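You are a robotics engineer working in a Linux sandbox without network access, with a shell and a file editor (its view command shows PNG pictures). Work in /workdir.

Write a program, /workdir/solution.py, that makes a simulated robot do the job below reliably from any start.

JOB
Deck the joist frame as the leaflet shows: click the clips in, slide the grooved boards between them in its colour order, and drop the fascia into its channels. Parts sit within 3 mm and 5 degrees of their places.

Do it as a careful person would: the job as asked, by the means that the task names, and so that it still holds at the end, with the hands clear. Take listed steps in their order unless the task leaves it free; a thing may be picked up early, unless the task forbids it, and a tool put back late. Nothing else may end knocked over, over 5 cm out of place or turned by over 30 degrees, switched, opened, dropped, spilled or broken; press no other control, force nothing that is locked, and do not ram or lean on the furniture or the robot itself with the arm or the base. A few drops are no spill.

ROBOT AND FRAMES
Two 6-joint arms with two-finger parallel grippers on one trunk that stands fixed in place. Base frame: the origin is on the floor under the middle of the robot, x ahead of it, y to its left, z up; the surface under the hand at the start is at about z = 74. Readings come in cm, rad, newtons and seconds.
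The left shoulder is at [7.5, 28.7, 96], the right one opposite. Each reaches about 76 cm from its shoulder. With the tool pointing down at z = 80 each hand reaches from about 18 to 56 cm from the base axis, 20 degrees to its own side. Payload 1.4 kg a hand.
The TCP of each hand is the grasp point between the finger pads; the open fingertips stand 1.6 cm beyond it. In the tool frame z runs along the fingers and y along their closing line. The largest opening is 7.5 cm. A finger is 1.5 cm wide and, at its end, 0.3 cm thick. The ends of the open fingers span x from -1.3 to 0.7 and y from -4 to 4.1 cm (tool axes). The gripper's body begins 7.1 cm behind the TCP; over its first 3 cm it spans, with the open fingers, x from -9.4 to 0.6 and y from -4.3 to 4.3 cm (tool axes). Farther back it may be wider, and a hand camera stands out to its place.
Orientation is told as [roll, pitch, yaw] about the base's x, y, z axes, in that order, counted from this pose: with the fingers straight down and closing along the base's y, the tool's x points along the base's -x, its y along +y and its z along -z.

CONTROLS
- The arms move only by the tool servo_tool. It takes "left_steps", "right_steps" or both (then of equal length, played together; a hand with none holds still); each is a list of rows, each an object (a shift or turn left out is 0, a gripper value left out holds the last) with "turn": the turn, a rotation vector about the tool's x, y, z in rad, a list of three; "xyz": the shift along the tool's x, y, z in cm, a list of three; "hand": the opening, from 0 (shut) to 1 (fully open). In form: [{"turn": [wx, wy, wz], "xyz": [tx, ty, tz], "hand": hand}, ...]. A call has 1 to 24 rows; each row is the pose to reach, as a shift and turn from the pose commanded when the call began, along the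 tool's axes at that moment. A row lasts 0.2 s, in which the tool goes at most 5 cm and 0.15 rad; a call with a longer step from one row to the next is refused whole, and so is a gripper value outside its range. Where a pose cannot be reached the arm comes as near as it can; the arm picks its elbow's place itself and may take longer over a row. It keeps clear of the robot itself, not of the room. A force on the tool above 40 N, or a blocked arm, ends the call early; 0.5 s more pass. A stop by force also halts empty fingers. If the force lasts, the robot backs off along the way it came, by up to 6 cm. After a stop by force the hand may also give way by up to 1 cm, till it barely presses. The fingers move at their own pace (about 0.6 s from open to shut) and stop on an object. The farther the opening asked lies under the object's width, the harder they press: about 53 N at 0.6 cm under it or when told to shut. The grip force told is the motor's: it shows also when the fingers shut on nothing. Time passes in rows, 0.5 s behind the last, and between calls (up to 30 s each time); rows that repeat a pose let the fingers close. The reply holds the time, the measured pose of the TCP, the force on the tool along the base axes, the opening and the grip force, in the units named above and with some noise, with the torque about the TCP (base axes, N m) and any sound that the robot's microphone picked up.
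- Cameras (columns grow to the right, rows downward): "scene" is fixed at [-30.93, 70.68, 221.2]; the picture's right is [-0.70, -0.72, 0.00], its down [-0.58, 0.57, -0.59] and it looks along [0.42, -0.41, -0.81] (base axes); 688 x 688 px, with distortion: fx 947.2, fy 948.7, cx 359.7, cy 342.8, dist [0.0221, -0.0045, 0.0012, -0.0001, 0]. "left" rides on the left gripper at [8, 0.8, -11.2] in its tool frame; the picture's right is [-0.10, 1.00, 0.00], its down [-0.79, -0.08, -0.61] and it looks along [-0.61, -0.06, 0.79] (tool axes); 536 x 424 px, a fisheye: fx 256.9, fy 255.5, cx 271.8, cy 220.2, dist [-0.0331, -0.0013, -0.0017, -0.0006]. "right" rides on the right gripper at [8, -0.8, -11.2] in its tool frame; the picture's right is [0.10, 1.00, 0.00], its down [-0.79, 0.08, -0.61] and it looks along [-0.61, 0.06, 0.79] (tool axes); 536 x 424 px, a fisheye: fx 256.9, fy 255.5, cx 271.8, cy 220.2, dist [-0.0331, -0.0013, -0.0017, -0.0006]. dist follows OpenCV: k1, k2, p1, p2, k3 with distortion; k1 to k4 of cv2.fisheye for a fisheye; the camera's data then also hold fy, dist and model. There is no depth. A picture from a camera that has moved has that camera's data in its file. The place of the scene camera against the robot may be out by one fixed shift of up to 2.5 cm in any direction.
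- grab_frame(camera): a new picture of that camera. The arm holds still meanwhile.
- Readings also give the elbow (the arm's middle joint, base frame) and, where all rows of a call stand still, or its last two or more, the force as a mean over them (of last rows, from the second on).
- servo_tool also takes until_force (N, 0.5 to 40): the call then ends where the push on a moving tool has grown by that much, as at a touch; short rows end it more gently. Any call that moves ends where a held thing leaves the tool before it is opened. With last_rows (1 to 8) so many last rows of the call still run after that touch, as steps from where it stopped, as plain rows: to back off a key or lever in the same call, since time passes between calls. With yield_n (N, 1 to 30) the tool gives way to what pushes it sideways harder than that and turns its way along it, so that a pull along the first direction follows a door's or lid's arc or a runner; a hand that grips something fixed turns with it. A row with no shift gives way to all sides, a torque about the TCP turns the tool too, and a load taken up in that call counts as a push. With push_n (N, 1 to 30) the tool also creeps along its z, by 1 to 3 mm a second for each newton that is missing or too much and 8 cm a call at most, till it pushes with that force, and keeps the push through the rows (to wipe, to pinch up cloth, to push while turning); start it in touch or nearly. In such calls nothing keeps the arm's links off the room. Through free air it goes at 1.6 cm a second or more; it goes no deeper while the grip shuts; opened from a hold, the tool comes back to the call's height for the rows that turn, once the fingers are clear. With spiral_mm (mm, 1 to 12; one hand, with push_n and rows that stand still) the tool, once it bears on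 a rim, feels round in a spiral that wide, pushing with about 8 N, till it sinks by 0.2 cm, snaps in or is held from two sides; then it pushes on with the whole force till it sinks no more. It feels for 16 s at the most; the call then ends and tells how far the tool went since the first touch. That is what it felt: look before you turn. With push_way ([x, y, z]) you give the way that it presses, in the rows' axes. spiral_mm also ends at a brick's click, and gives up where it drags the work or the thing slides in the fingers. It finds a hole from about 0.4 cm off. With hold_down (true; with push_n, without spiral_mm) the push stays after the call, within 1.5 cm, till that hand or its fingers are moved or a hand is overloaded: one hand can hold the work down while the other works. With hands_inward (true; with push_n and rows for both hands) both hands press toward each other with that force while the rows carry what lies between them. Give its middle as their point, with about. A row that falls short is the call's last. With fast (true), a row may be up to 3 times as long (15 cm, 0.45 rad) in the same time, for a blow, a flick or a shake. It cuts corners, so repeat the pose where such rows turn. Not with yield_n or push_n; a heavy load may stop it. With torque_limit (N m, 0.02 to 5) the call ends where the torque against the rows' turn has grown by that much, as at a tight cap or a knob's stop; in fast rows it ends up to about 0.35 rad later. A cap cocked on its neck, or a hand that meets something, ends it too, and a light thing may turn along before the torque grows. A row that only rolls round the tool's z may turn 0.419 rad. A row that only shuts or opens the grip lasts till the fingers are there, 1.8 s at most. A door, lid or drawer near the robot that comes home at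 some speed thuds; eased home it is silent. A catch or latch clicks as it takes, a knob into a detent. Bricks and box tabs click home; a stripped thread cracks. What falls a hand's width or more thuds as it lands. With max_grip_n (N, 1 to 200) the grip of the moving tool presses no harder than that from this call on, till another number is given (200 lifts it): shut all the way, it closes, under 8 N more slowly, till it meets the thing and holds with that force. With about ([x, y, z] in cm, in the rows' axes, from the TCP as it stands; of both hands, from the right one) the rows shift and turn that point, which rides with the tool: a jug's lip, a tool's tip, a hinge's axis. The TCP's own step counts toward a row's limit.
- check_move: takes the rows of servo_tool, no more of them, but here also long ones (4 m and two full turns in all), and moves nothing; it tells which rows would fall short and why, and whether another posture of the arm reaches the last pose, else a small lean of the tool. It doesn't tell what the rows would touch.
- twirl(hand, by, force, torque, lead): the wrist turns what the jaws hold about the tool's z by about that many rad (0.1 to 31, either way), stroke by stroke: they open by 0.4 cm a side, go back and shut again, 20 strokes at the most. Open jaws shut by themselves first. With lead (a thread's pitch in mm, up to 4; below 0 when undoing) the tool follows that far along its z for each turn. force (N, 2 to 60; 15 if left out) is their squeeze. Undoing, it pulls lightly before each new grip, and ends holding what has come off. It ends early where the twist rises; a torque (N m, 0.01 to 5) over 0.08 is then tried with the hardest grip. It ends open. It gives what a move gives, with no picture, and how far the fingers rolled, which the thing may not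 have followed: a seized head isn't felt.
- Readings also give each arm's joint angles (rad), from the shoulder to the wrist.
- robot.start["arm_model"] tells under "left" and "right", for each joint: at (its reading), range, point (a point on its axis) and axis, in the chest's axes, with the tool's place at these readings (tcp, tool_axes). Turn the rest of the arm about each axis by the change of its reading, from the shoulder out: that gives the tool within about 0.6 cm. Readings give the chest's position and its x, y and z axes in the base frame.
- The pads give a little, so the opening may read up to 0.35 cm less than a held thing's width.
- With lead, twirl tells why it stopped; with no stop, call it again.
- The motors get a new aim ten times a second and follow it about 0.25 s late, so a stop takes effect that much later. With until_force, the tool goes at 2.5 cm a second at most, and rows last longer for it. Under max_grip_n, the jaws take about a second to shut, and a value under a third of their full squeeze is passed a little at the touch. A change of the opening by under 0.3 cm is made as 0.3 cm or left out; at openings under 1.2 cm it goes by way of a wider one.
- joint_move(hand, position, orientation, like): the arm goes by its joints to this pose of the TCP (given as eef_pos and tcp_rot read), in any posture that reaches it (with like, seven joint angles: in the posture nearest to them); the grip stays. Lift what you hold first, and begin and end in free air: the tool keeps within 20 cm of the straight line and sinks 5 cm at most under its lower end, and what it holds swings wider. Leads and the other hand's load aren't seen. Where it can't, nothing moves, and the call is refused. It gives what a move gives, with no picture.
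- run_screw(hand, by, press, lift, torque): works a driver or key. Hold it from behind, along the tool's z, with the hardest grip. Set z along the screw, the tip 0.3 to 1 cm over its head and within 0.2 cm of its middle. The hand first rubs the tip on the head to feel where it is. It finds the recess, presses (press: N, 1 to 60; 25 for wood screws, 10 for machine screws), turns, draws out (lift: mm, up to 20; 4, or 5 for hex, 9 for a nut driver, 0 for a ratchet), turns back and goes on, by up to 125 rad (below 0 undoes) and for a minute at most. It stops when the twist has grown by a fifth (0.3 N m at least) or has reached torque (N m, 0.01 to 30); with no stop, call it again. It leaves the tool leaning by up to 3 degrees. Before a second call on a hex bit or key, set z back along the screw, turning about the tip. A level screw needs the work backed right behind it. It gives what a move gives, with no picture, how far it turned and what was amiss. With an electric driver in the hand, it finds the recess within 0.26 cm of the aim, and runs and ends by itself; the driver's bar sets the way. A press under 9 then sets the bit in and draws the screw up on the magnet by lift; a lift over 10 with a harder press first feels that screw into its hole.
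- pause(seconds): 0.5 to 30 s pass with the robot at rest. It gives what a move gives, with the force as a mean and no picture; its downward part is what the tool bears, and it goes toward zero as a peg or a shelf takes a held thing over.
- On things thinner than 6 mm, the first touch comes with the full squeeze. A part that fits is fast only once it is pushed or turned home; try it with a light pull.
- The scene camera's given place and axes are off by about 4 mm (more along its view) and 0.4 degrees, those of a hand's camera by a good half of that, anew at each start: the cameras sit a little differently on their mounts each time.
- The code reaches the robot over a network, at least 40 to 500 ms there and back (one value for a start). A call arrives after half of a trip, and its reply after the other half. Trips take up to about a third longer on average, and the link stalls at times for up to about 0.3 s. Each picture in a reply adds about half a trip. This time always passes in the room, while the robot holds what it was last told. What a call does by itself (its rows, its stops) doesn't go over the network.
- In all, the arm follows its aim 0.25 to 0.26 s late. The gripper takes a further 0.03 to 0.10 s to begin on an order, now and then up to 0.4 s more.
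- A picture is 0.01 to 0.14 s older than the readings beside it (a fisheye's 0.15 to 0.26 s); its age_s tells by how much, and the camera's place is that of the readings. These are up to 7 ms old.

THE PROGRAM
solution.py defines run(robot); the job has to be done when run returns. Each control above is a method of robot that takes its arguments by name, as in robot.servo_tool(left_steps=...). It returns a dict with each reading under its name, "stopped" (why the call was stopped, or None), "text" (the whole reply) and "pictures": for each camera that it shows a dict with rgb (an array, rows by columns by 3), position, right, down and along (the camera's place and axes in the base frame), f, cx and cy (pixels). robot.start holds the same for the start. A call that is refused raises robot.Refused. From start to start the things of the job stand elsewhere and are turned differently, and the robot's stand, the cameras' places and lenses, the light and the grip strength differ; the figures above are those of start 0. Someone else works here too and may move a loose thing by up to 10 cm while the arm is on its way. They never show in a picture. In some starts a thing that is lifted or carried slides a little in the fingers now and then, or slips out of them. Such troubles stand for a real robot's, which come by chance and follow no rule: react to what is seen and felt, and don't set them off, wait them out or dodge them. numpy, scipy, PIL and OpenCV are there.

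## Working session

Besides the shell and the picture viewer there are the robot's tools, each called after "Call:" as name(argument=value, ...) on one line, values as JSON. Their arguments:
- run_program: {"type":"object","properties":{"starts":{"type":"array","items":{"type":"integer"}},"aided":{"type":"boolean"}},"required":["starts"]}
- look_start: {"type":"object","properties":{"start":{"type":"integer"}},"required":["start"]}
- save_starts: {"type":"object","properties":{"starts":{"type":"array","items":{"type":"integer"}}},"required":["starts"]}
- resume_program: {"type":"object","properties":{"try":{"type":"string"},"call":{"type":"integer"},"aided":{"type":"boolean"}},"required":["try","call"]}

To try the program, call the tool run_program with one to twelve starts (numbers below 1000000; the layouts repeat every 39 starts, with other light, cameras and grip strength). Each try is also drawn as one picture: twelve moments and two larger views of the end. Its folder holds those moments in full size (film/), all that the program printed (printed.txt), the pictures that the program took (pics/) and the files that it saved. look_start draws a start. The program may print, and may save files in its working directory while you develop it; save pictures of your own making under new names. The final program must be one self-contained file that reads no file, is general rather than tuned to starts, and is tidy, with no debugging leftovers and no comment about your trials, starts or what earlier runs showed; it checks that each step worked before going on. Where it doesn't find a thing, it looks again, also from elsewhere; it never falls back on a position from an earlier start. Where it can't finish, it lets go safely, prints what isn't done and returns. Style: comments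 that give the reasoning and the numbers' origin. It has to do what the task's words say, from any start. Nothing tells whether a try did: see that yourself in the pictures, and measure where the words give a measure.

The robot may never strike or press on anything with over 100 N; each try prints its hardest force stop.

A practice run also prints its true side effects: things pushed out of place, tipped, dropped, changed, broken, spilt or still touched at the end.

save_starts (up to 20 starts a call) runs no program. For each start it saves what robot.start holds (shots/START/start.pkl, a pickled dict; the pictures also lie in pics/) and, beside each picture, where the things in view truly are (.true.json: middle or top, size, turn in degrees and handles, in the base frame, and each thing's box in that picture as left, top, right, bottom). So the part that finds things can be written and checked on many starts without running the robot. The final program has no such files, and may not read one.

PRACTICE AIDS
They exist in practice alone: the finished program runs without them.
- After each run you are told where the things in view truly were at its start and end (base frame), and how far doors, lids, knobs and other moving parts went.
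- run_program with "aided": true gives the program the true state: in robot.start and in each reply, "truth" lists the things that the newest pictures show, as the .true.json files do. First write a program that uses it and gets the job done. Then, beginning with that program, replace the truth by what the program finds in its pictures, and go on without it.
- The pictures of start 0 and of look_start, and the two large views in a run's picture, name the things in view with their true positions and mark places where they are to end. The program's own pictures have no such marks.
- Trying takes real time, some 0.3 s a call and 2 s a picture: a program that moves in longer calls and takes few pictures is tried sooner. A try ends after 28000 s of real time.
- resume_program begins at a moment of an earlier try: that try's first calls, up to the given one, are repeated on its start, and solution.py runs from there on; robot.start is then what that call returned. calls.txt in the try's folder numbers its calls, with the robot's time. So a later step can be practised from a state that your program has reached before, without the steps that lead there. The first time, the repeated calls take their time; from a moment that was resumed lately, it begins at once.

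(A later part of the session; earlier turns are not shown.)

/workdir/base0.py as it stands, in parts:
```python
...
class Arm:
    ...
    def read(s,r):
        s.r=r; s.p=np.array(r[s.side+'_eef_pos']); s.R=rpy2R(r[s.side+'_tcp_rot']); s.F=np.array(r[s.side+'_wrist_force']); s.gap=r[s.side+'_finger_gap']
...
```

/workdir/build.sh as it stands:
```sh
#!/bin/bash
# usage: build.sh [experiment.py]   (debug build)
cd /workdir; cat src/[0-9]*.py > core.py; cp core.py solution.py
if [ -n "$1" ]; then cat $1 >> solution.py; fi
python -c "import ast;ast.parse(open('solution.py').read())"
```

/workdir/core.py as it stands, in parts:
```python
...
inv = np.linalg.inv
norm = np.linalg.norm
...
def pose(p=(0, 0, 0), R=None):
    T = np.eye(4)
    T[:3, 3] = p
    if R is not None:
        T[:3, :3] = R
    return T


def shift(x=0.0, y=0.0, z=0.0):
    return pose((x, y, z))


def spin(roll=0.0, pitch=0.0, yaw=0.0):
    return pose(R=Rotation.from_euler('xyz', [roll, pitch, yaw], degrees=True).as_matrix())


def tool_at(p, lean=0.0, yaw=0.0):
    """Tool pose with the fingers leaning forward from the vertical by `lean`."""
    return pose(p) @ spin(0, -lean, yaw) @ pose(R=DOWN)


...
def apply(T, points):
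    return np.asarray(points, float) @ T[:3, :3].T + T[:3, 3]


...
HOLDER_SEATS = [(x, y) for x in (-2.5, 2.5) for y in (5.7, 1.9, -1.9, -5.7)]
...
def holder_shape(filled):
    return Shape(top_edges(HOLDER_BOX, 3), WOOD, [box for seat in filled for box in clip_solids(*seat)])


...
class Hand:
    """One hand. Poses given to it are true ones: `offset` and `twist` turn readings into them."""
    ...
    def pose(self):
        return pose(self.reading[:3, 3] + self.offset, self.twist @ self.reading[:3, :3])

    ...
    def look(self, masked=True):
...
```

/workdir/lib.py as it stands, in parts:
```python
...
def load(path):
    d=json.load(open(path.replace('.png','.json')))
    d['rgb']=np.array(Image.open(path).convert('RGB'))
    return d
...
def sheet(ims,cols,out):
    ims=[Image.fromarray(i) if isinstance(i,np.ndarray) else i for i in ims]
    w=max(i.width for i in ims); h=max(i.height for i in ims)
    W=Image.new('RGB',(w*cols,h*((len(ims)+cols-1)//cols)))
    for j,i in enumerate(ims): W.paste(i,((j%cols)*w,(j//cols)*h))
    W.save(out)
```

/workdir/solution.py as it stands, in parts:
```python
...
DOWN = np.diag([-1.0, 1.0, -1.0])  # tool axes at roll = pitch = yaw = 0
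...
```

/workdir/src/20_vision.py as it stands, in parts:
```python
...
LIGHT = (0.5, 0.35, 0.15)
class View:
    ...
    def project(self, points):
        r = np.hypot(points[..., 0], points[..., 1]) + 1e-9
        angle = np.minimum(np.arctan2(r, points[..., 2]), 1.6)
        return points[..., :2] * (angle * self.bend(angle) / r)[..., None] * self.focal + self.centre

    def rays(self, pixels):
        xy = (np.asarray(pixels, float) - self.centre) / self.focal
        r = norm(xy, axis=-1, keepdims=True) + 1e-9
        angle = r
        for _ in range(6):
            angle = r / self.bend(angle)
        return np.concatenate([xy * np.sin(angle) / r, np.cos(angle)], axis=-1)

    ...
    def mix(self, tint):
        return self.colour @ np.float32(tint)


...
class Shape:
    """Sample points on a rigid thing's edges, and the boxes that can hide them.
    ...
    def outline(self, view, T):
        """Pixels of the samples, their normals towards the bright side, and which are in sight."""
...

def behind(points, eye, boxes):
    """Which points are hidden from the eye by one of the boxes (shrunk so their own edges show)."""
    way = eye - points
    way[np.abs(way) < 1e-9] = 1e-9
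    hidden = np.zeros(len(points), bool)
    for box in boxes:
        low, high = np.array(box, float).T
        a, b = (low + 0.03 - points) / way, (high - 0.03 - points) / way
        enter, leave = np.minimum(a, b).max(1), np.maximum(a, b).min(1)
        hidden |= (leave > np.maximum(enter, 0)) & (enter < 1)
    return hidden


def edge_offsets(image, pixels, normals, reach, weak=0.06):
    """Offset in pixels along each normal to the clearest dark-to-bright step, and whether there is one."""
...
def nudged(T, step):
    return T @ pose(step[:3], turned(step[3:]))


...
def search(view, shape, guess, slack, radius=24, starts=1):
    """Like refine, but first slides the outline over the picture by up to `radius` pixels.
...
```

```bash
cd /workdir; head -52 runs/007_start4/printed.txt | grep -v '^   pic' | cut -c1-170; cat > vw.py <<'E'
import sys,pickle
from lib import *
def crops(run,idx,box=(212,130,332,250),k=4,cols=4,out='v/a.png',g=1.5):
    L=pickle.load(open(f'runs/{run}/log.pkl','rb')); ims=[]
    for i in idx:
        im=Image.fromarray(L[i]['picture']['rgb']).crop(box).rotate(180); im=im.resize((int(im.width*k),int(im.height*k)),Image.BICUBIC)
        im=(255*(np.array(im)/255.)**(1/g)).astype(np.uint8); cv2.putText(im,str(i),(5,20),0,.7,(0,0,255),2); ims.append(im)
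    sheet(ims,cols,out)
E
python -c "
from vw import *
crops('007_start4',[4,6,7,8,9,15,18,26],box=(222,135,322,235))
crops('007_start4',[10,11,12],box=(130,110,410,300),k=3,cols=2,out='v/b.png')"
```

```text
   l t=2.4 n=9 at [36.02 30.17 98.88] lag [ 0.02  0.17 -0.12] F [ 0.4 -0.7  0.7] gap 7.5   
calib left 1.0 72 [  7.91   0.88 -11.18] [-37.5    0.17  95.59]
   r t=5.1 n=10 at [ 38.04 -24.85  97.17] lag [0.04 0.15 0.17] F [ 0.1 -0.2  0.6] gap 7.5   
calib right 1.0 72 [  7.86  -0.94 -10.97] [-37.67  -0.11  84.26]
   r t=7.5 n=8 at [ 48.79 -16.51  85.6 ] lag [ 0.01 -0.02  0.11] F [-1.2 -0.6 -1.1] gap 1.76   
holder 1.0 112 [-0.05  0.    0.49] [ 0.69 -1.88 -0.57] tip [-2.49  5.69  8.62] [179.68  27.3  179.04]
   r t=9.0 n=4 at [ 48.75 -16.44  81.15] lag [-0.04  0.06  0.15] F [-0.6  0.  -0.2] gap 1.76   
holder 0.9883720930232558 86 [-0.06  0.11  0.42] [ 0.53 -1.88 -0.57] tip [-2.52  5.86  3.58] [-179.77   24.92  179.87]
   r t=10.4 n=3 at [ 48.87 -16.4   80.9 ] lag [0.05 0.15 0.36] F [0.3 0.  0. ] gap 1.76   
holder 1.0 85 [-0.11  0.19  0.43] [ 0.68 -1.9  -0.33] tip [-2.43  5.86  3.42] [-179.8    25.2  -179.94]
   r t=11.7 n=3 at [ 48.82 -16.55  79.24] lag [0.08 0.09 0.41] F [ 0.2 -0.2  0.8] gap 1.76   
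holder 1.0 79 [-0.11  0.23  0.43] [ 0.61 -2.02 -0.35] tip [-2.45  5.67  1.75] [-179.7    25.3  -179.86]
   r t=13.1 n=3 at [ 48.9  -16.49  79.23] lag [0.21 0.1  0.45] F [0.2 0.  1. ] gap 1.76   
holder 1.0 79 [-0.1   0.23  0.41] [ 0.51 -1.98 -0.42] tip [-2.37  5.68  1.72] [-179.84   25.54 -179.95]
   r t=14.8 n=3 at [ 49.07 -16.43  79.28] lag [0.37 0.16 0.52] F [ 0.5 -0.1  2.4] gap 0.56   
holder 1.0 89 [-0.11  0.21  0.44] [ 0.68 -2.02 -0.3 ] tip [-2.2   5.7   1.83] [179.81  26.   179.98]
   r t=16.8 n=6 at [ 48.63 -16.59  82.1 ] lag [-0.16 -0.1  -0.39] F [-0.1 -0.9 -1. ] gap 0.56   
holder 1.0 99 [0.18 0.29 0.39] [ 0.62 -1.98 -1.55] tip [-2.38  5.64  4.55] [-179.97   24.34  178.86]
   r t=19.6 n=10 at [41.92 -2.88 90.14] lag [-0.08  0.12  0.14] F [-0.8 -0.1 -0.3] gap 0.56   
   l t=23.7 n=17 at [41.63  4.92 91.55] lag [-0.37 -0.08  0.05] F [-1.6  1.3  0.1] gap 7.5   
   l t=25.8 n=7 at [39.71  4.46 91.57] lag [-0.29 -0.04  0.07] F [-1.1  0.6  0.4] gap 7.5   
   l t=27.7 n=8 at [42.21  5.98 91.35] lag [0.21 1.98 0.35] F [-1.7  3.5  0.7] gap 7.5   ['left hand out of reach, approached as far as the arm can: row 6 (row 6: the arm
   l t=31.9 n=17 at [36.23 29.24 98.48] lag [ 0.23 -0.76 -0.52] F [3.3 0.5 1.5] gap 7.5   
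   r t=33.5 n=5 at [47.9   0.13 87.38] lag [-0.01 -0.02  0.19] F [-2.1 -1.9 -0.4] gap 0.56   
frame 0.9895104895104895 286 [0.06 0.21 0.12] [ 0.59 -1.96 -0.2 ] clip [-0.11 -0.09  4.92] [ 0.03 -0.46  1.06]
   r t=35.1 n=3 at [47.67  0.23 84.54] lag [-0.24  0.08  0.15] F [-4.9 -4.8 -0.6] gap 0.56   
frame 0.9817518248175182 274 [0.18 0.05 0.1 ] [ 0.6  -1.9  -0.21] clip [-0.13 -0.08  2.32] [-0.05  0.06  0.31]
   r t=36.5 n=3 at [48.    0.13 83.97] lag [-0.16  0.05  0.32] F [-0.3  0.1  0.4] gap 0.56   
frame 0.9669117647058824 272 [0.08 0.1  0.08] [ 0.61 -1.95 -0.12] clip [-0.01  0.04  1.75] [ 0.02 -0.05  0.25]
   r t=37.9 n=3 at [47.91  0.14 83.72] lag [-0.16  0.05  0.24] F [-1.2 -0.1 -0.5] gap 0.56   
frame 0.9666666666666667 270 [0.09 0.13 0.07] [ 0.56 -1.89 -0.05] clip [0.   0.02 1.52] [-0.09  0.13  0.3 ]
   r t=39.3 n=3 at [47.89  0.18 83.71] lag [-0.19  0.08  0.16] F [ 0.4 -0.2  0.3] gap 0.56   
frame 0.9629629629629629 270 [0.12 0.12 0.07] [ 0.55 -1.88 -0.11] clip [-0.    0.01  1.51] [-0.1   0.14  0.3 ]
   r t=40.7 n=3 at [48.02  0.19 83.44] lag [-0.09  0.1   0.29] F [0.  0.6 1.8] gap 0.56   
```

View /workdir/v/a.png

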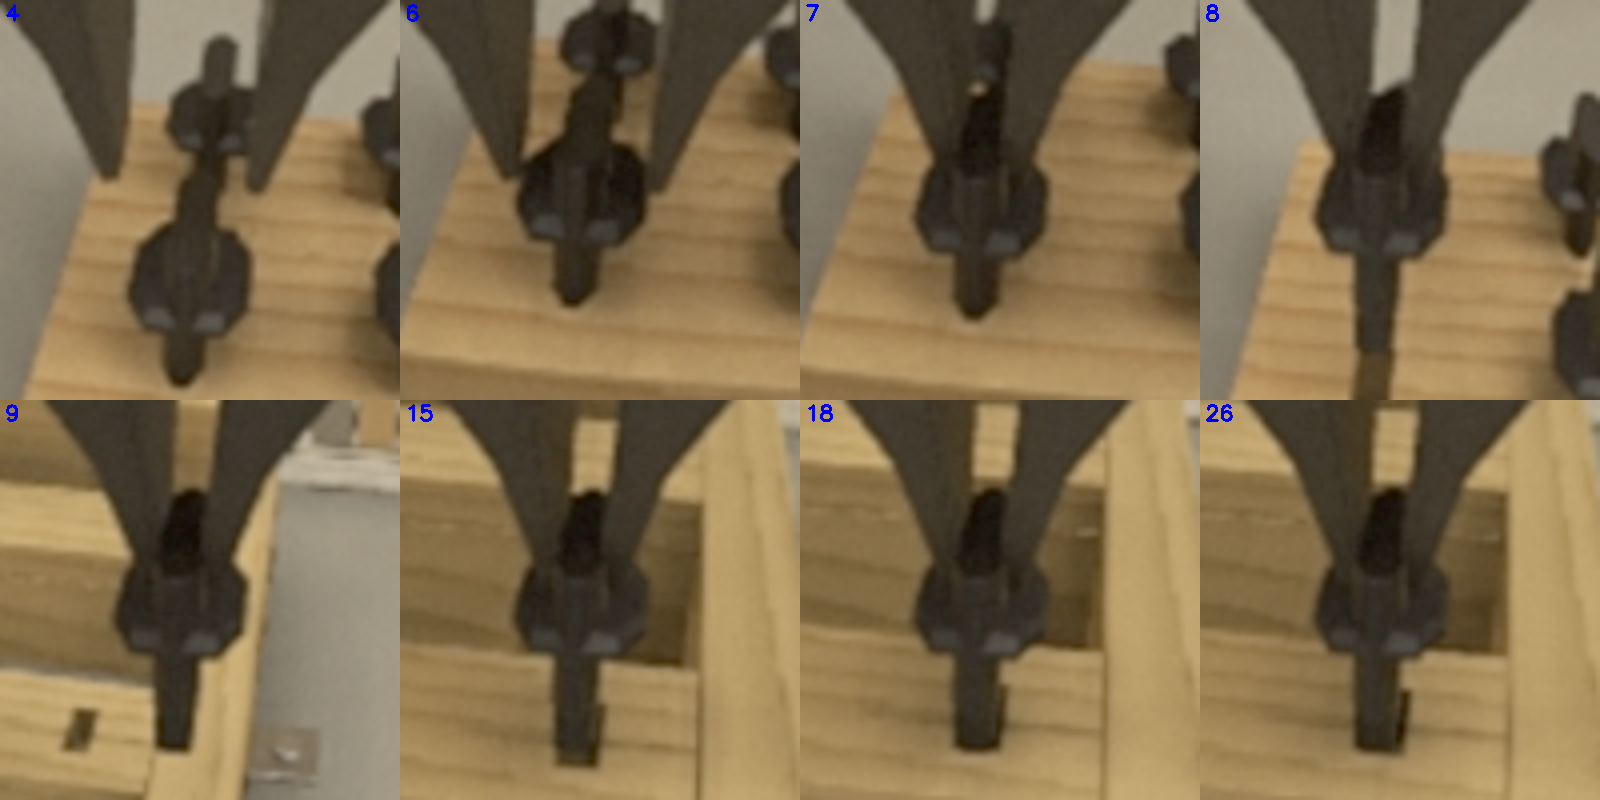

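View /workdir/v/b.png

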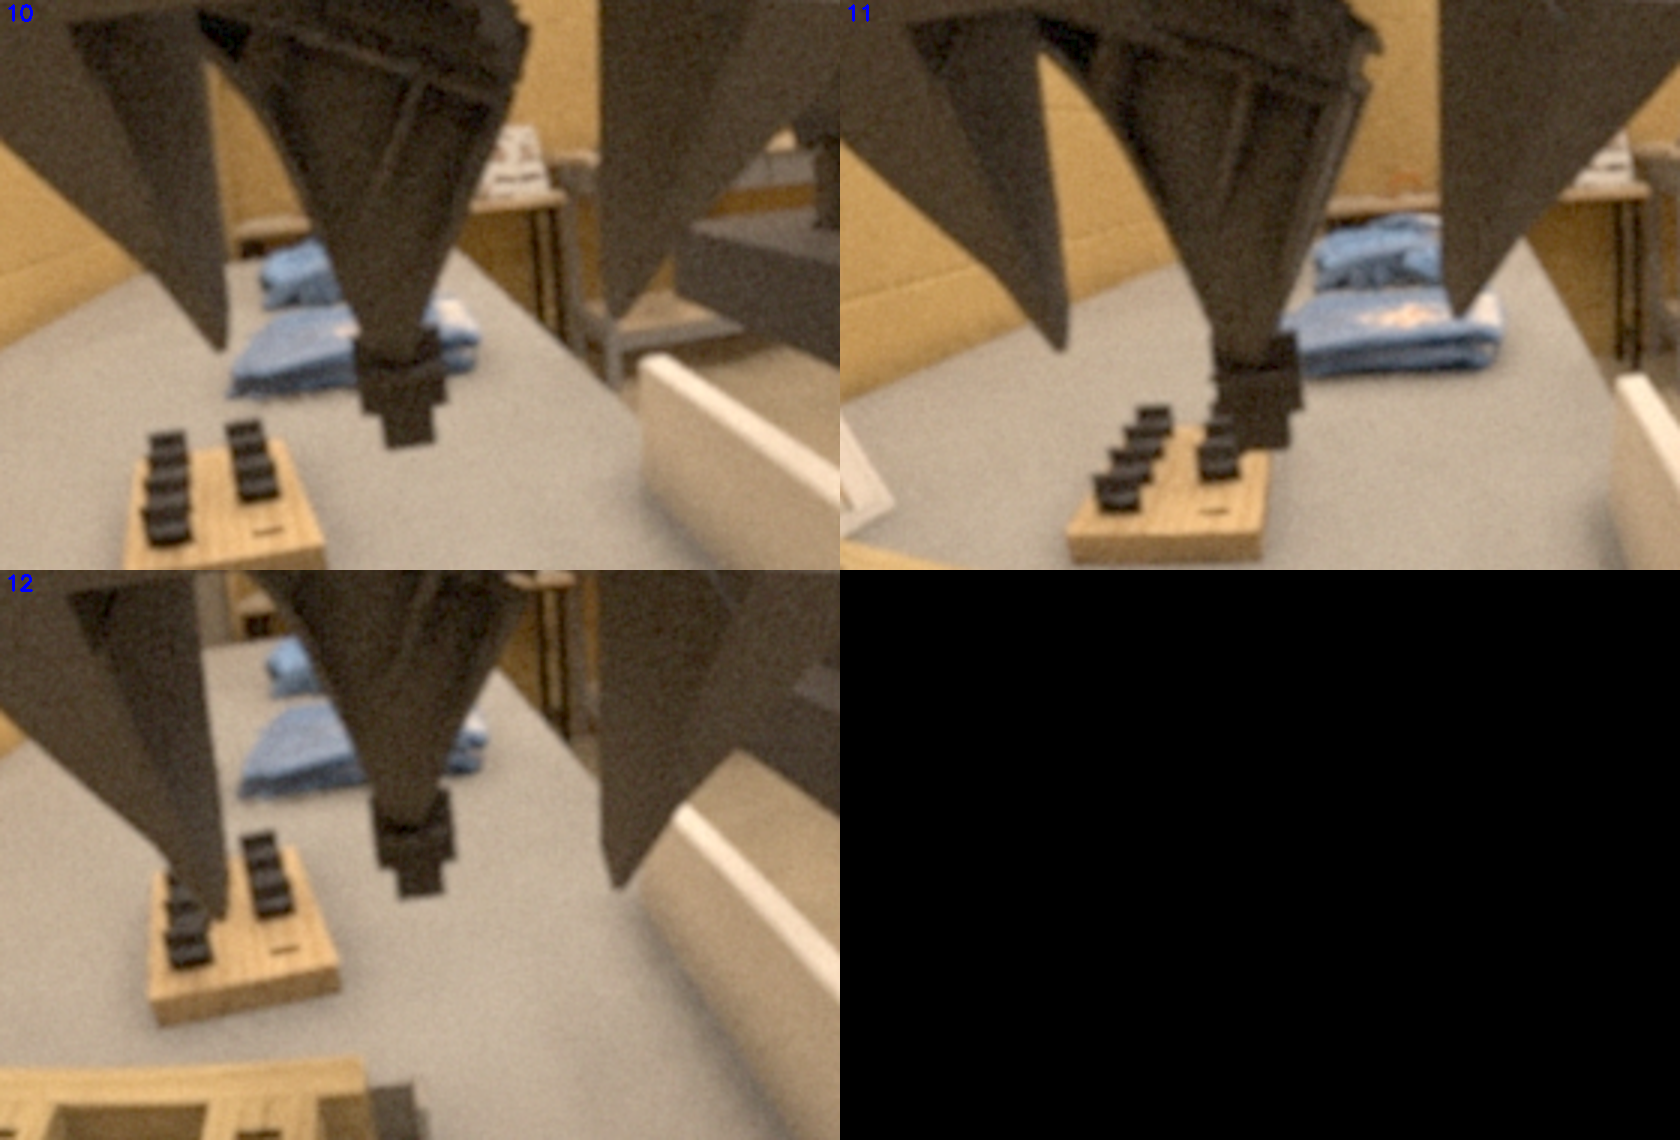

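```bash
cd /workdir; grep -n "40.7\|39.3\|37.9" runs/007_start4/calls.txt
cat > x4.py <<'E'
import os
def run(robot):
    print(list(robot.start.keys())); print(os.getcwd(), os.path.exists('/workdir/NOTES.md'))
    r=robot.start
    R=Rotation.from_euler('xyz', r['right_tcp_rot']).as_matrix() @ DOWN
    way=(R.T@[0,0,-1]).tolist()
    def P(r): print([t for t in r['text'].split('\n') if not t.startswith(('left_','chest','right_joint','right_elbow'))])
    P(r)
    P(robot.servo_tool(right_steps=[{'xyz':[0,0,0]}]*2,push_n=3,spiral_mm=4,push_way=way))
    robot.grab_frame(camera='right')
    for f in (6,10,15,20,25,30):
        P(robot.servo_tool(right_steps=[{'xyz':[0,0,0]}]*10,push_n=f,push_way=way))
        robot.grab_frame(camera='right')
E
./build.sh x4.py
```

```text
35:35 37.9 s servo_tool
37:37 39.3 s servo_tool
39:39 40.7 s servo_tool
```

Call:
resume_program(try="runs/007_start4", call=39, aided=true)

```text
start 4: the program ran to its end; ended at 61 s after 14 calls; force stops 0; side effects: deck clip0 is still touched; picture: runs/008_start4/film.png
truly, at the start (base frame, cm): grey grooved board middle [55.1, 32.5, 75.2], turned -78.0 degrees; beige grooved board middle [64.8, 42.7, 75.2], turned -98.0 degrees; red grooved board middle [35.0, 32.4, 75.2], turned -1.0 degrees; white fascia board middle [27.4, -7.6, 77.7], turned -90.0 degrees; black deck clip middle [49.3, -16.4, 76.6], turned -79.0 degrees; black deck clip middle [50.1, -20.2, 76.6], turned -79.0 degrees; black deck clip middle [50.8, -23.9, 76.6], turned -79.0 degrees; black deck clip middle [51.6, -27.6, 76.6], turned -79.0 degrees; black deck clip middle [54.2, -15.5, 76.6], turned -79.0 degrees; black deck clip middle [55.0, -19.2, 76.6], turned -79.0 degrees; black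 deck clip middle [55.7, -22.9, 76.6], turned -79.0 degrees; black deck clip middle [56.5, -26.6, 76.6], turned -79.0 degrees; folded blue t-shirt middle [44.7, -55.2, 77.1], turned -89.0 degrees; folded blue t-shirt middle [45.0, -54.8, 75.0], turned -91.0 degrees
truly, at the end (base frame, cm): grey grooved board middle [55.1, 32.5, 75.2], turned -78.0 degrees; beige grooved board middle [64.8, 42.7, 75.2], turned -98.0 degrees; red grooved board middle [35.0, 32.4, 75.2], turned -1.0 degrees; white fascia board middle [27.4, -7.6, 77.7], turned -90.0 degrees; black deck clip middle [48.2, 0.4, 79.6], turned -90.0 degrees; black deck clip middle [49.9, -20.3, 76.6], turned -78.0 degrees; black deck clip middle [50.7, -24.0, 76.6], turned -78.0 degrees; black deck clip middle [51.5, -27.7, 76.6], turned -78.0 degrees; black deck clip middle [53.9, -15.5, 76.6], turned -78.0 degrees; black deck clip middle [54.7, -19.2, 76.6], turned -78.0 degrees; black deck clip middle [55.5, -22.9, 76.6], turned -78.0 degrees; black deck clip middle [56.4, -26.6, 76.6], turned -78.0 degrees; clip holder middle [52.7, -21.6, 75.0], turned -78.0 degrees; deck leaflet middle [80.0, 5.6, 87.3], turned -89.0 degrees; orange border piece middle [47.2, 58.9, 75.1], turned -1.0 degrees
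ight_mean force: [-0.95, -0.65, 3.21]', 'right_wrist_torque: [0.03, -0.01, 0.01]', 'right_finger_gap: 0.56', 'right_gripper_force: 51.7', "right joints allow a turn about the tool's z of: [1.396, -2.793]", 'the right tool went since the first touch: [0.24, -0.07, -1.05]', 'stopped in row 2 (right hand): it sank and bears again, or is held from two sides; the commanded pose is now the measured one']
['time_s: 47.3', 'right_eef_pos: [48.1, 0.16, 82.23]', 'right_tcp_rot: [-0.009, -0.412, 0.009]', 'right_wrist_force: [-0.4, 0.5, 5.6]', 'right_mean force: [-0.05, 0.09, 5.07]', 'right_wrist_torque: [-0.04, 0.08, -0.01]', 'right_finger_gap: 0.56', 'right_gripper_force: 51.6', "right joints allow a turn about the tool's z of: [1.396, -2.793]"]
['time_s: 50.0', 'right_eef_pos: [48.11, 0.17, 82.19]', 'right_tcp_rot: [-0.011, -0.414, 0.012]', 'right_wrist_force: [-2.4, 0.4, 10.6]', 'right_mean force: [-0.94, -0.02, 10.17]', 'right_wrist_torque: [0.02, 0.05, -0.06]', 'right_finger_gap: 0.56', 'right_gripper_force: 52.2', "right joints allow a turn about the tool's z of: [1.396, -2.793]"]
['time_s: 52.8', 'right_eef_pos: [48.1, 0.12, 82.1]', 'right_tcp_rot: [-0.007, -0.421, 0.012]', 'right_wrist_force: [-4.8, -3.1, 13.3]', 'right_mean force: [-2.82, -1.16, 13.48]', 'right_wrist_torque: [-0.03, 0.14, -0.07]', 'right_finger_gap: 0.56', 'right_gripper_force: 52.3', "right joints allow a turn about the tool's z of: [1.396, -2.793]"]
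['time_s: 55.5', 'right_eef_pos: [48.06, 0.09, 81.95]', 'right_tcp_rot: [-0.009, -0.422, 0.014]', 'right_wrist_force: [-6.8, -4.6, 18.5]', 'right_mean force: [-5.26, -2.81, 17.76]', 'right_wrist_torque: [-0.01, 0.23, -0.08]', 'right_finger_gap: 0.56', 'right_gripper_force: 52.0', "right joints allow a turn about the tool's z of: [1.396, -2.793]", 'heard: snap']
['time_s: 58.2', 'right_eef_pos: [48.09, 0.11, 81.86]', 'right_tcp_rot: [-0.012, -0.426, 0.018]', 'right_wrist_force: [-9.5, -6.7, 23.5]', 'right_mean force: [-8.6, -5.04, 22.61]', 'right_wrist_torque: [0.12, 0.15, -0.13]', 'right_finger_gap: 0.56', 'right_gripper_force: 52.1', "right joints allow a turn about the tool's z of: [1.396, -2.793]"]
['time_s: 60.9', 'right_eef_pos: [48.06, 0.13, 81.79]', 'right_tcp_rot: [-0.016, -0.428, 0.019]', 'right_wrist_force: [-11.0, -6.9, 28.9]', 'right_mean force: [-10.59, -5.9, 27.98]', 'right_wrist_torque: [0.04, 0.23, -0.13]', 'right_finger_gap: 0.56', 'right_gripper_force: 51.3', "right joints allow a turn about the tool's z of: [1.396, -2.793]"]
```

```bash
cd /workdir; head -4 runs/008_start4/printed.txt; ls runs/008_start4/pics; python -c "
from vw import *
import glob
sheet([Image.fromarray((255*(np.array(Image.open(f).convert('RGB').crop((222,135,322,235)).rotate(180).resize((400,400),Image.BICUBIC))/255.)**.66).astype(np.uint8)) for f in sorted(glob.glob('runs/008_start4/pics/*right.png'))[-7:]],4,'v/a.png')"
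```

```text
['stopped', 'text', 'time_s', 'left_eef_pos', 'left_tcp_rot', 'left_wrist_force', 'left_mean force', 'left_wrist_torque', 'left_finger_gap', 'left_gripper_force', 'left_joint angles', 'left_elbow', 'right_eef_pos', 'right_tcp_rot', 'right_wrist_force', 'right_mean force', 'right_wrist_torque', 'right_finger_gap', 'right_gripper_force', 'right_joint angles', 'right_elbow', "right joints allow a turn about the tool's z of", 'chest position', 'chest axes', 'truth', 'pictures', 'arm_model']
/workdir/runs/008_start4 True
['time_s: 40.7', 'right_eef_pos: [47.89, 0.06, 83.37]', 'right_tcp_rot: [-0.009, -0.405, 0.011]', 'right_wrist_force: [-0.2, -0.4, 0.7]', 'right_mean force: [1.04, 1.59, 1.04]', 'right_wrist_torque: [0.02, 0.02, 0.02]', 'right_finger_gap: 0.56', 'right_gripper_force: 52.2', "right joints allow a turn about the tool's z of: [1.396, -2.793]"]
['time_s: 44.6', 'right_eef_pos: [48.07, 0.11, 82.38]', 'right_tcp_rot: [-0.012, -0.408, 0.011]', 'right_wrist_force: [1.3, -0.4, -0.5]', 'right_mean force: [-0.95, -0.65, 3.21]', 'right_wrist_torque: [0.03, -0.01, 0.01]', 'right_finger_gap: 0.56', 'right_gripper_force: 51.7', "right joints allow a turn about the tool's z of: [1.396, -2.793]", 'the right tool went since the first touch: [0.24, -0.07, -1.05]', 'stopped in row 2 (right hand): it sank and bears again, or is held from two sides; the commanded pose is now the measured one']
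049_right.json
049_right.png
051_right.json
051_right.png
054_right.json
054_right.png
056_right.json
056_right.png
059_right.json
059_right.png
061_right.json
061_right.png
064_right.json
064_right.png
```

View /workdir/v/a.png

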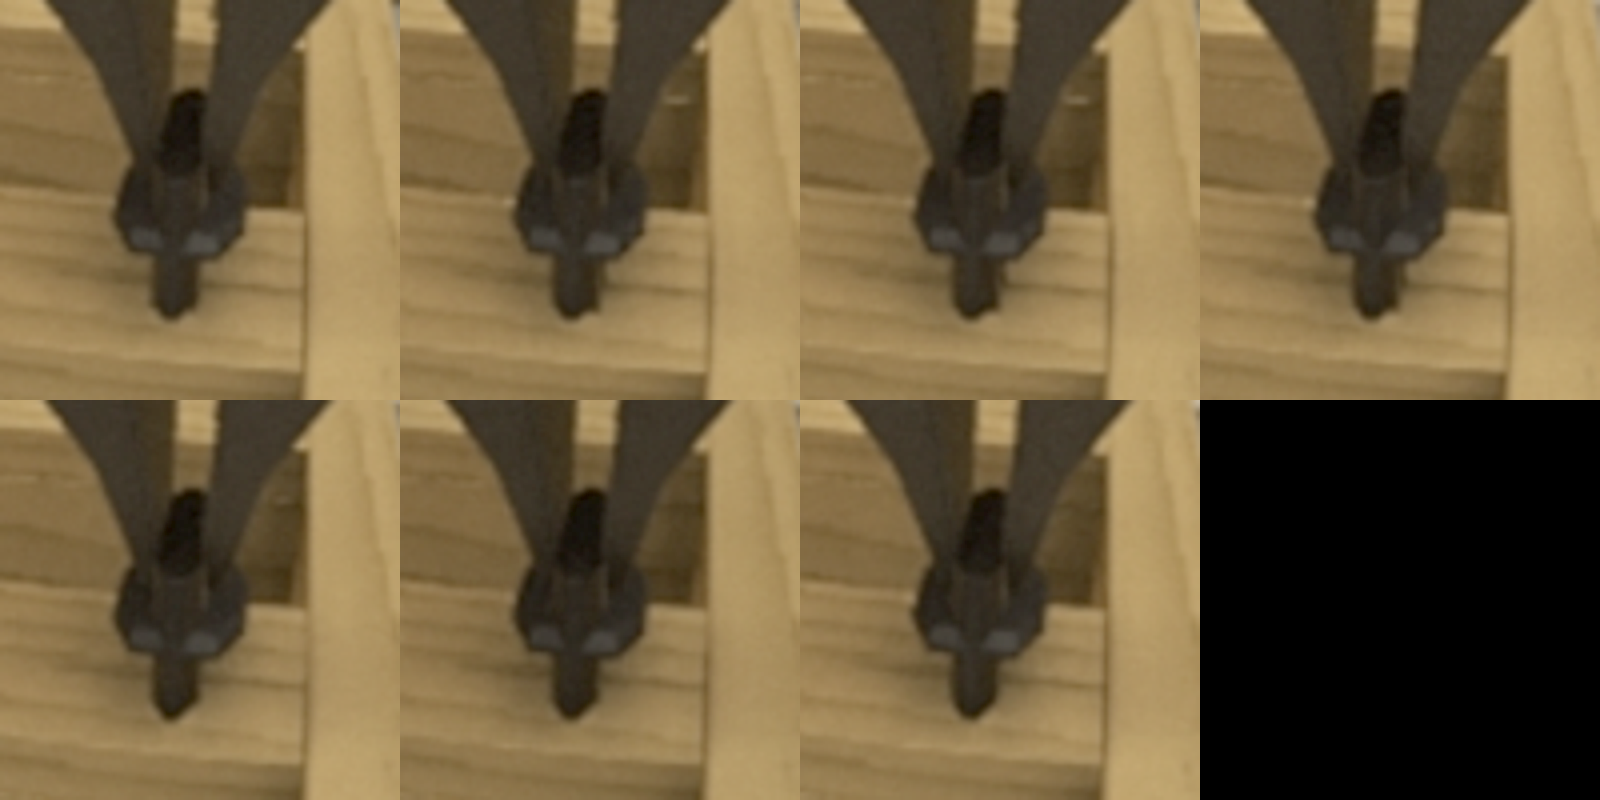

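```bash
cd /workdir
python - <<'E'
s=open('src/20_vision.py').read()
s=s.replace('''def behind(points, eye, boxes):''','''def silhouette(view, T, parts, spacing=0.12):
    """The outline of a dark thing made of convex parts, as it shows from about this pose."""
    flats = [view.project(apply(T, part)).astype(np.float32) for part in parts]
    hulls = [cv2.convexHull(flat, returnPoints=False).ravel() for flat in flats]
    eye, edges = inv(T)[:3, 3], []
    for part, hull in zip(parts, hulls):
        for a, b in zip(part[hull], part[np.roll(hull, 1)]):
            out = np.cross(b - a, a - eye)
            out *= np.sign(out @ (a - part.mean(0))) / norm(out)
            # Blur rounds the corners, so the last millimetre at either end is left out.
            length = norm(np.cross(b - a, a - eye)) / norm(a - eye)
            if length > 0.25:
                trim = (b - a) * 0.08 / length
                edges.append((a + trim, b - trim, out, max(1, round((length - 0.16) / spacing))))
    shape = Shape(edges, LIGHT)
    outside = view.project(apply(T, shape.points + 0.08 * shape.bright))
    keep = [all(cv2.pointPolygonTest(flat[hull], tuple(pixel), False) < 0 for flat, hull in zip(flats, hulls))
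            for pixel in outside]
    shape.points, shape.along, shape.bright = shape.points[keep], shape.along[keep], shape.bright[keep]
    return shape


def behind(points, eye, boxes):''')
open('src/20_vision.py','w').write(s)
E
./build.sh; cat > dv.py <<'E'
from core import *
from PIL import Image
from lib import sheet
def getlog(run): return pickle.load(open(f'runs/{run}/log.pkl','rb'))
class FakeRobot:
    def __init__(s,l): s.l=l
    def grab_frame(s,camera): return {'pictures':{camera:s.l['picture']}}
def mkview(l,**kw):
    h=Hand.__new__(Hand); h.robot=FakeRobot(l); h.side=l['side']; h.mirror=1 if h.side=='right' else -1; h.mount=l['mount']; h.gap=l['gap']; h.reading=l['reading']; h.offset=np.zeros(3); h.twist=np.eye(3); h.reply={'time_s':0}
    import io,contextlib
    with contextlib.redirect_stdout(io.StringIO()): v=h.look(**kw)
    return v
def overlay(v,items,box=None,k=3,g=1.4,mask=False,label=None):
    im=(255*(v.rgb/255.)**(1/g)).astype(np.uint8)
    if mask: im[v.free==0]=(im[v.free==0]*.6+np.array([0,0,100])*.4).astype(np.uint8)
    im=cv2.resize(im,None,fx=k,fy=k,interpolation=cv2.INTER_CUBIC)
    for shape,T in items:
        px,n,seen=shape.outline(v,T)
        for (u,w),s in zip(px,seen):
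            if abs(u)<2000 and abs(w)<2000: cv2.circle(im,(int((u+.5)*k),int((w+.5)*k)),1,(0,255,255) if s else (255,0,0),-1)
    if box is not None: im=im[int(box[1]*k):int(box[3]*k),int(box[0]*k):int(box[2]*k)]
    im=np.ascontiguousarray(im[::-1,::-1])
    if label is not None: cv2.putText(im,str(label),(5,20),0,.6,(0,0,255),2)
    return im
E
cat > cl.py <<'E'
from dv import *
from scipy.optimize import least_squares
L=getlog('007_start4')
par=dict(tl=.75,tw=.25,td=1.2,fw=.3,fs=.95,fn=.08,fl=1.3,top=2.45,w0=1.1,w1=1.4,ww=.95,ws=.55,we=.5,wl=1.3,wc=.1)
def parts(q):
    g=type('o',(),q); S=[(a,b) for a in (1,-1) for b in (1,-1)]
    ten=np.array([(a*g.tl,b*g.tw,z) for a,b in S for z in (-g.td,0)])
    fin=np.array([(a*x,b*y,z) for a,b in S for x,y in ((g.fs,g.fw),(g.fl,g.fn)) for z in (0,g.top)])
    wing=np.array([(a*g.ws,b*g.ww,z) for a,b in S for z in (g.w0,g.w1)]+[(a*g.wl,b*g.we,z) for a,b in S for z in (g.w0+g.wc,g.w1-g.wc)])
    return [ten,fin,wing]
H=shift(52.9,-21.5,76)@spin(yaw=11); hs=holder_shape(HOLDER_SEATS)
obs=[]  # view, T0, group, seated
for i in (2,3,4):
    v=mkview(L[i]); f=search(v,hs,inv(L[i]['pose']@L[i]['mount'])@H,(1,1,1,3,3,3))
    for k,s in enumerate(HOLDER_SEATS): obs.append([v,f.T@shift(*s),k,True,i])
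held=inv(tool_at((0.25,0,1.8),26)@shift(-.1,0,-1.6))
for i in (9,13,14): obs.append([mkview(L[i]),inv(L[i]['mount'])@held,8,False,i])
for j,i in enumerate((10,12)):
    v=mkview(L[i]); T=inv(L[i]['pose']@L[i]['mount'])@L[9]['pose']@held
    u=np.array([[410-399/3,300-405/3],[410-417/3,300-(858-570)/3]][j]); d=v.rays(u); T[:3,3]=d*norm(T[:3,3])
    v.free[int(u[1])+22:]=0
    obs.append([v,T,9+j,False,i])
Y=np.zeros((11,6)); free=['tl','tw','td','fw','fs','fn','top','w0','w1','ww','ws','we','wc','fl','wl']; p0=dict(par)
sg=np.array([[.04,.04,.01,.02,.02,.02]]*8+[[.15,.1,.15,.01,.05,.01]]+[[1,2,1,.05,.1,.1]]*2)
def samples(v,T,Ps,seated):
    sh=silhouette(v,T,Ps[1:] if seated else Ps); V=np.vstack(Ps); W=np.zeros((len(sh.points),len(V)))
    for n,(p,a) in enumerate(zip(sh.points,sh.along)):
        d=norm(np.cross(V-p,a),axis=1); t=(V-p)@a; c=np.where(d<1e-6)[0]; i0=c[t[c]<0][np.argmax(t[c][t[c]<0])]; i1=c[t[c]>0][np.argmin(t[c][t[c]>0])]
        W[n,i0]=t[i1]/(t[i1]-t[i0]); W[n,i1]=1-W[n,i0]
    return sh,W
for r in (5,4,3,2,2,2,2):
    D=[]
    for v,T0,k,seated,i in obs:
        T=nudged(T0,Y[k]); sh,W=samples(v,T,parts(par),seated); px,n,seen=sh.outline(v,T); s,ok=edge_offsets(v.mix(LIGHT),px,n,r,.2); ok&=seen
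        D.append((v,T0,k,W[ok],(px+s[:,None]*n)[ok],n[ok]))
    def fn(x):
        V=np.vstack(parts({**par,**dict(zip(free,x))})); y=x[len(free):-1].reshape(11,6)
        return np.concatenate([((v.project(apply(nudged(T0,y[k]),W@V))-tg)*n).sum(1)+x[-1] for v,T0,k,W,tg,n in D]+[(y/sg).ravel()*.1,(x[:len(free)]-[p0[k] for k in free])/np.array([.02 if k in('top','td','ww','fl') else .2 for k in free])*.1])
    res=least_squares(fn,np.r_[[par[k] for k in free],Y.ravel(),0],loss='cauchy',f_scale=r/5,max_nfev=10); x=res.x; par.update(zip(free,x)); Y=x[len(free):-1].reshape(11,6)
    print(np.median(abs(res.fun)).round(3),x[-1].round(2),{k:round(float(par[k]),2) for k in free})
print(Y)
ims=[]
for v,T0,k,seated,i in obs:
    if (i==4 and k in(0,2,3,7)) or i in (9,14,10,12):
        T=nudged(T0,Y[k]); u,w=v.project(apply(T,[0,0,.7])); ims.append(overlay(v,[(silhouette(v,T,parts(par)[seated:]),T)],(u-28,w-40,u+28,w+40),7,label=i))
sheet(ims,4,'v/a.png')
E
python cl.py
```

```text
0.111 -0.14 {'tl': 0.74, 'tw': 0.29, 'td': 1.1, 'fw': 0.33, 'fs': 0.85, 'fn': 0.13, 'top': 2.44, 'w0': 1.12, 'w1': 1.35, 'ww': 0.94, 'ws': 0.55, 'we': 0.61, 'wc': 0.02, 'fl': 1.23, 'wl': 1.25}
0.097 -0.16 {'tl': 0.75, 'tw': 0.3, 'td': 1.12, 'fw': 0.34, 'fs': 0.81, 'fn': 0.12, 'top': 2.43, 'w0': 1.13, 'w1': 1.34, 'ww': 0.94, 'ws': 0.55, 'we': 0.6, 'wc': 0.04, 'fl': 1.26, 'wl': 1.29}
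0.095 -0.19 {'tl': 0.77, 'tw': 0.3, 'td': 1.14, 'fw': 0.34, 'fs': 0.82, 'fn': 0.11, 'top': 2.43, 'w0': 1.13, 'w1': 1.34, 'ww': 0.94, 'ws': 0.55, 'we': 0.6, 'wc': 0.05, 'fl': 1.27, 'wl': 1.3}
0.092 -0.18 {'tl': 0.76, 'tw': 0.3, 'td': 1.14, 'fw': 0.34, 'fs': 0.81, 'fn': 0.11, 'top': 2.43, 'w0': 1.14, 'w1': 1.33, 'ww': 0.94, 'ws': 0.55, 'we': 0.6, 'wc': 0.03, 'fl': 1.27, 'wl': 1.29}
0.092 -0.19 {'tl': 0.78, 'tw': 0.3, 'td': 1.16, 'fw': 0.34, 'fs': 0.81, 'fn': 0.11, 'top': 2.43, 'w0': 1.14, 'w1': 1.33, 'ww': 0.94, 'ws': 0.55, 'we': 0.6, 'wc': 0.04, 'fl': 1.28, 'wl': 1.31}
0.092 -0.19 {'tl': 0.78, 'tw': 0.3, 'td': 1.17, 'fw': 0.34, 'fs': 0.81, 'fn': 0.1, 'top': 2.43, 'w0': 1.14, 'w1': 1.33, 'ww': 0.94, 'ws': 0.55, 'we': 0.6, 'wc': 0.04, 'fl': 1.29, 'wl': 1.3}
0.091 -0.18 {'tl': 0.78, 'tw': 0.3, 'td': 1.17, 'fw': 0.34, 'fs': 0.81, 'fn': 0.1, 'top': 2.43, 'w0': 1.14, 'w1': 1.34, 'ww': 0.94, 'ws': 0.55, 'we': 0.6, 'wc': 0.04, 'fl': 1.29, 'wl': 1.3}
[[ 0.03 -0.02  0.04  0.   -0.01  0.  ]
 [ 0.06 -0.03  0.01  0.   -0.02  0.  ]
 [ 0.03 -0.01  0.01  0.01 -0.01  0.02]
 [ 0.04 -0.01  0.    0.01 -0.    0.01]
 [ 0.05 -0.02  0.01 -0.   -0.02 -0.  ]
 [ 0.09 -0.03 -0.02  0.   -0.02 -0.  ]
 [ 0.06 -0.02 -0.02  0.01 -0.02  0.03]
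 [ 0.01  0.   -0.    0.   -0.01  0.01]
 [ 0.05  0.    0.03  0.01 -0.04  0.  ]
 [-0.22 -0.16 -0.24 -0.03  0.04  0.01]
 [-0.09 -1.02 -0.75 -0.04  0.03 -0.01]]
```

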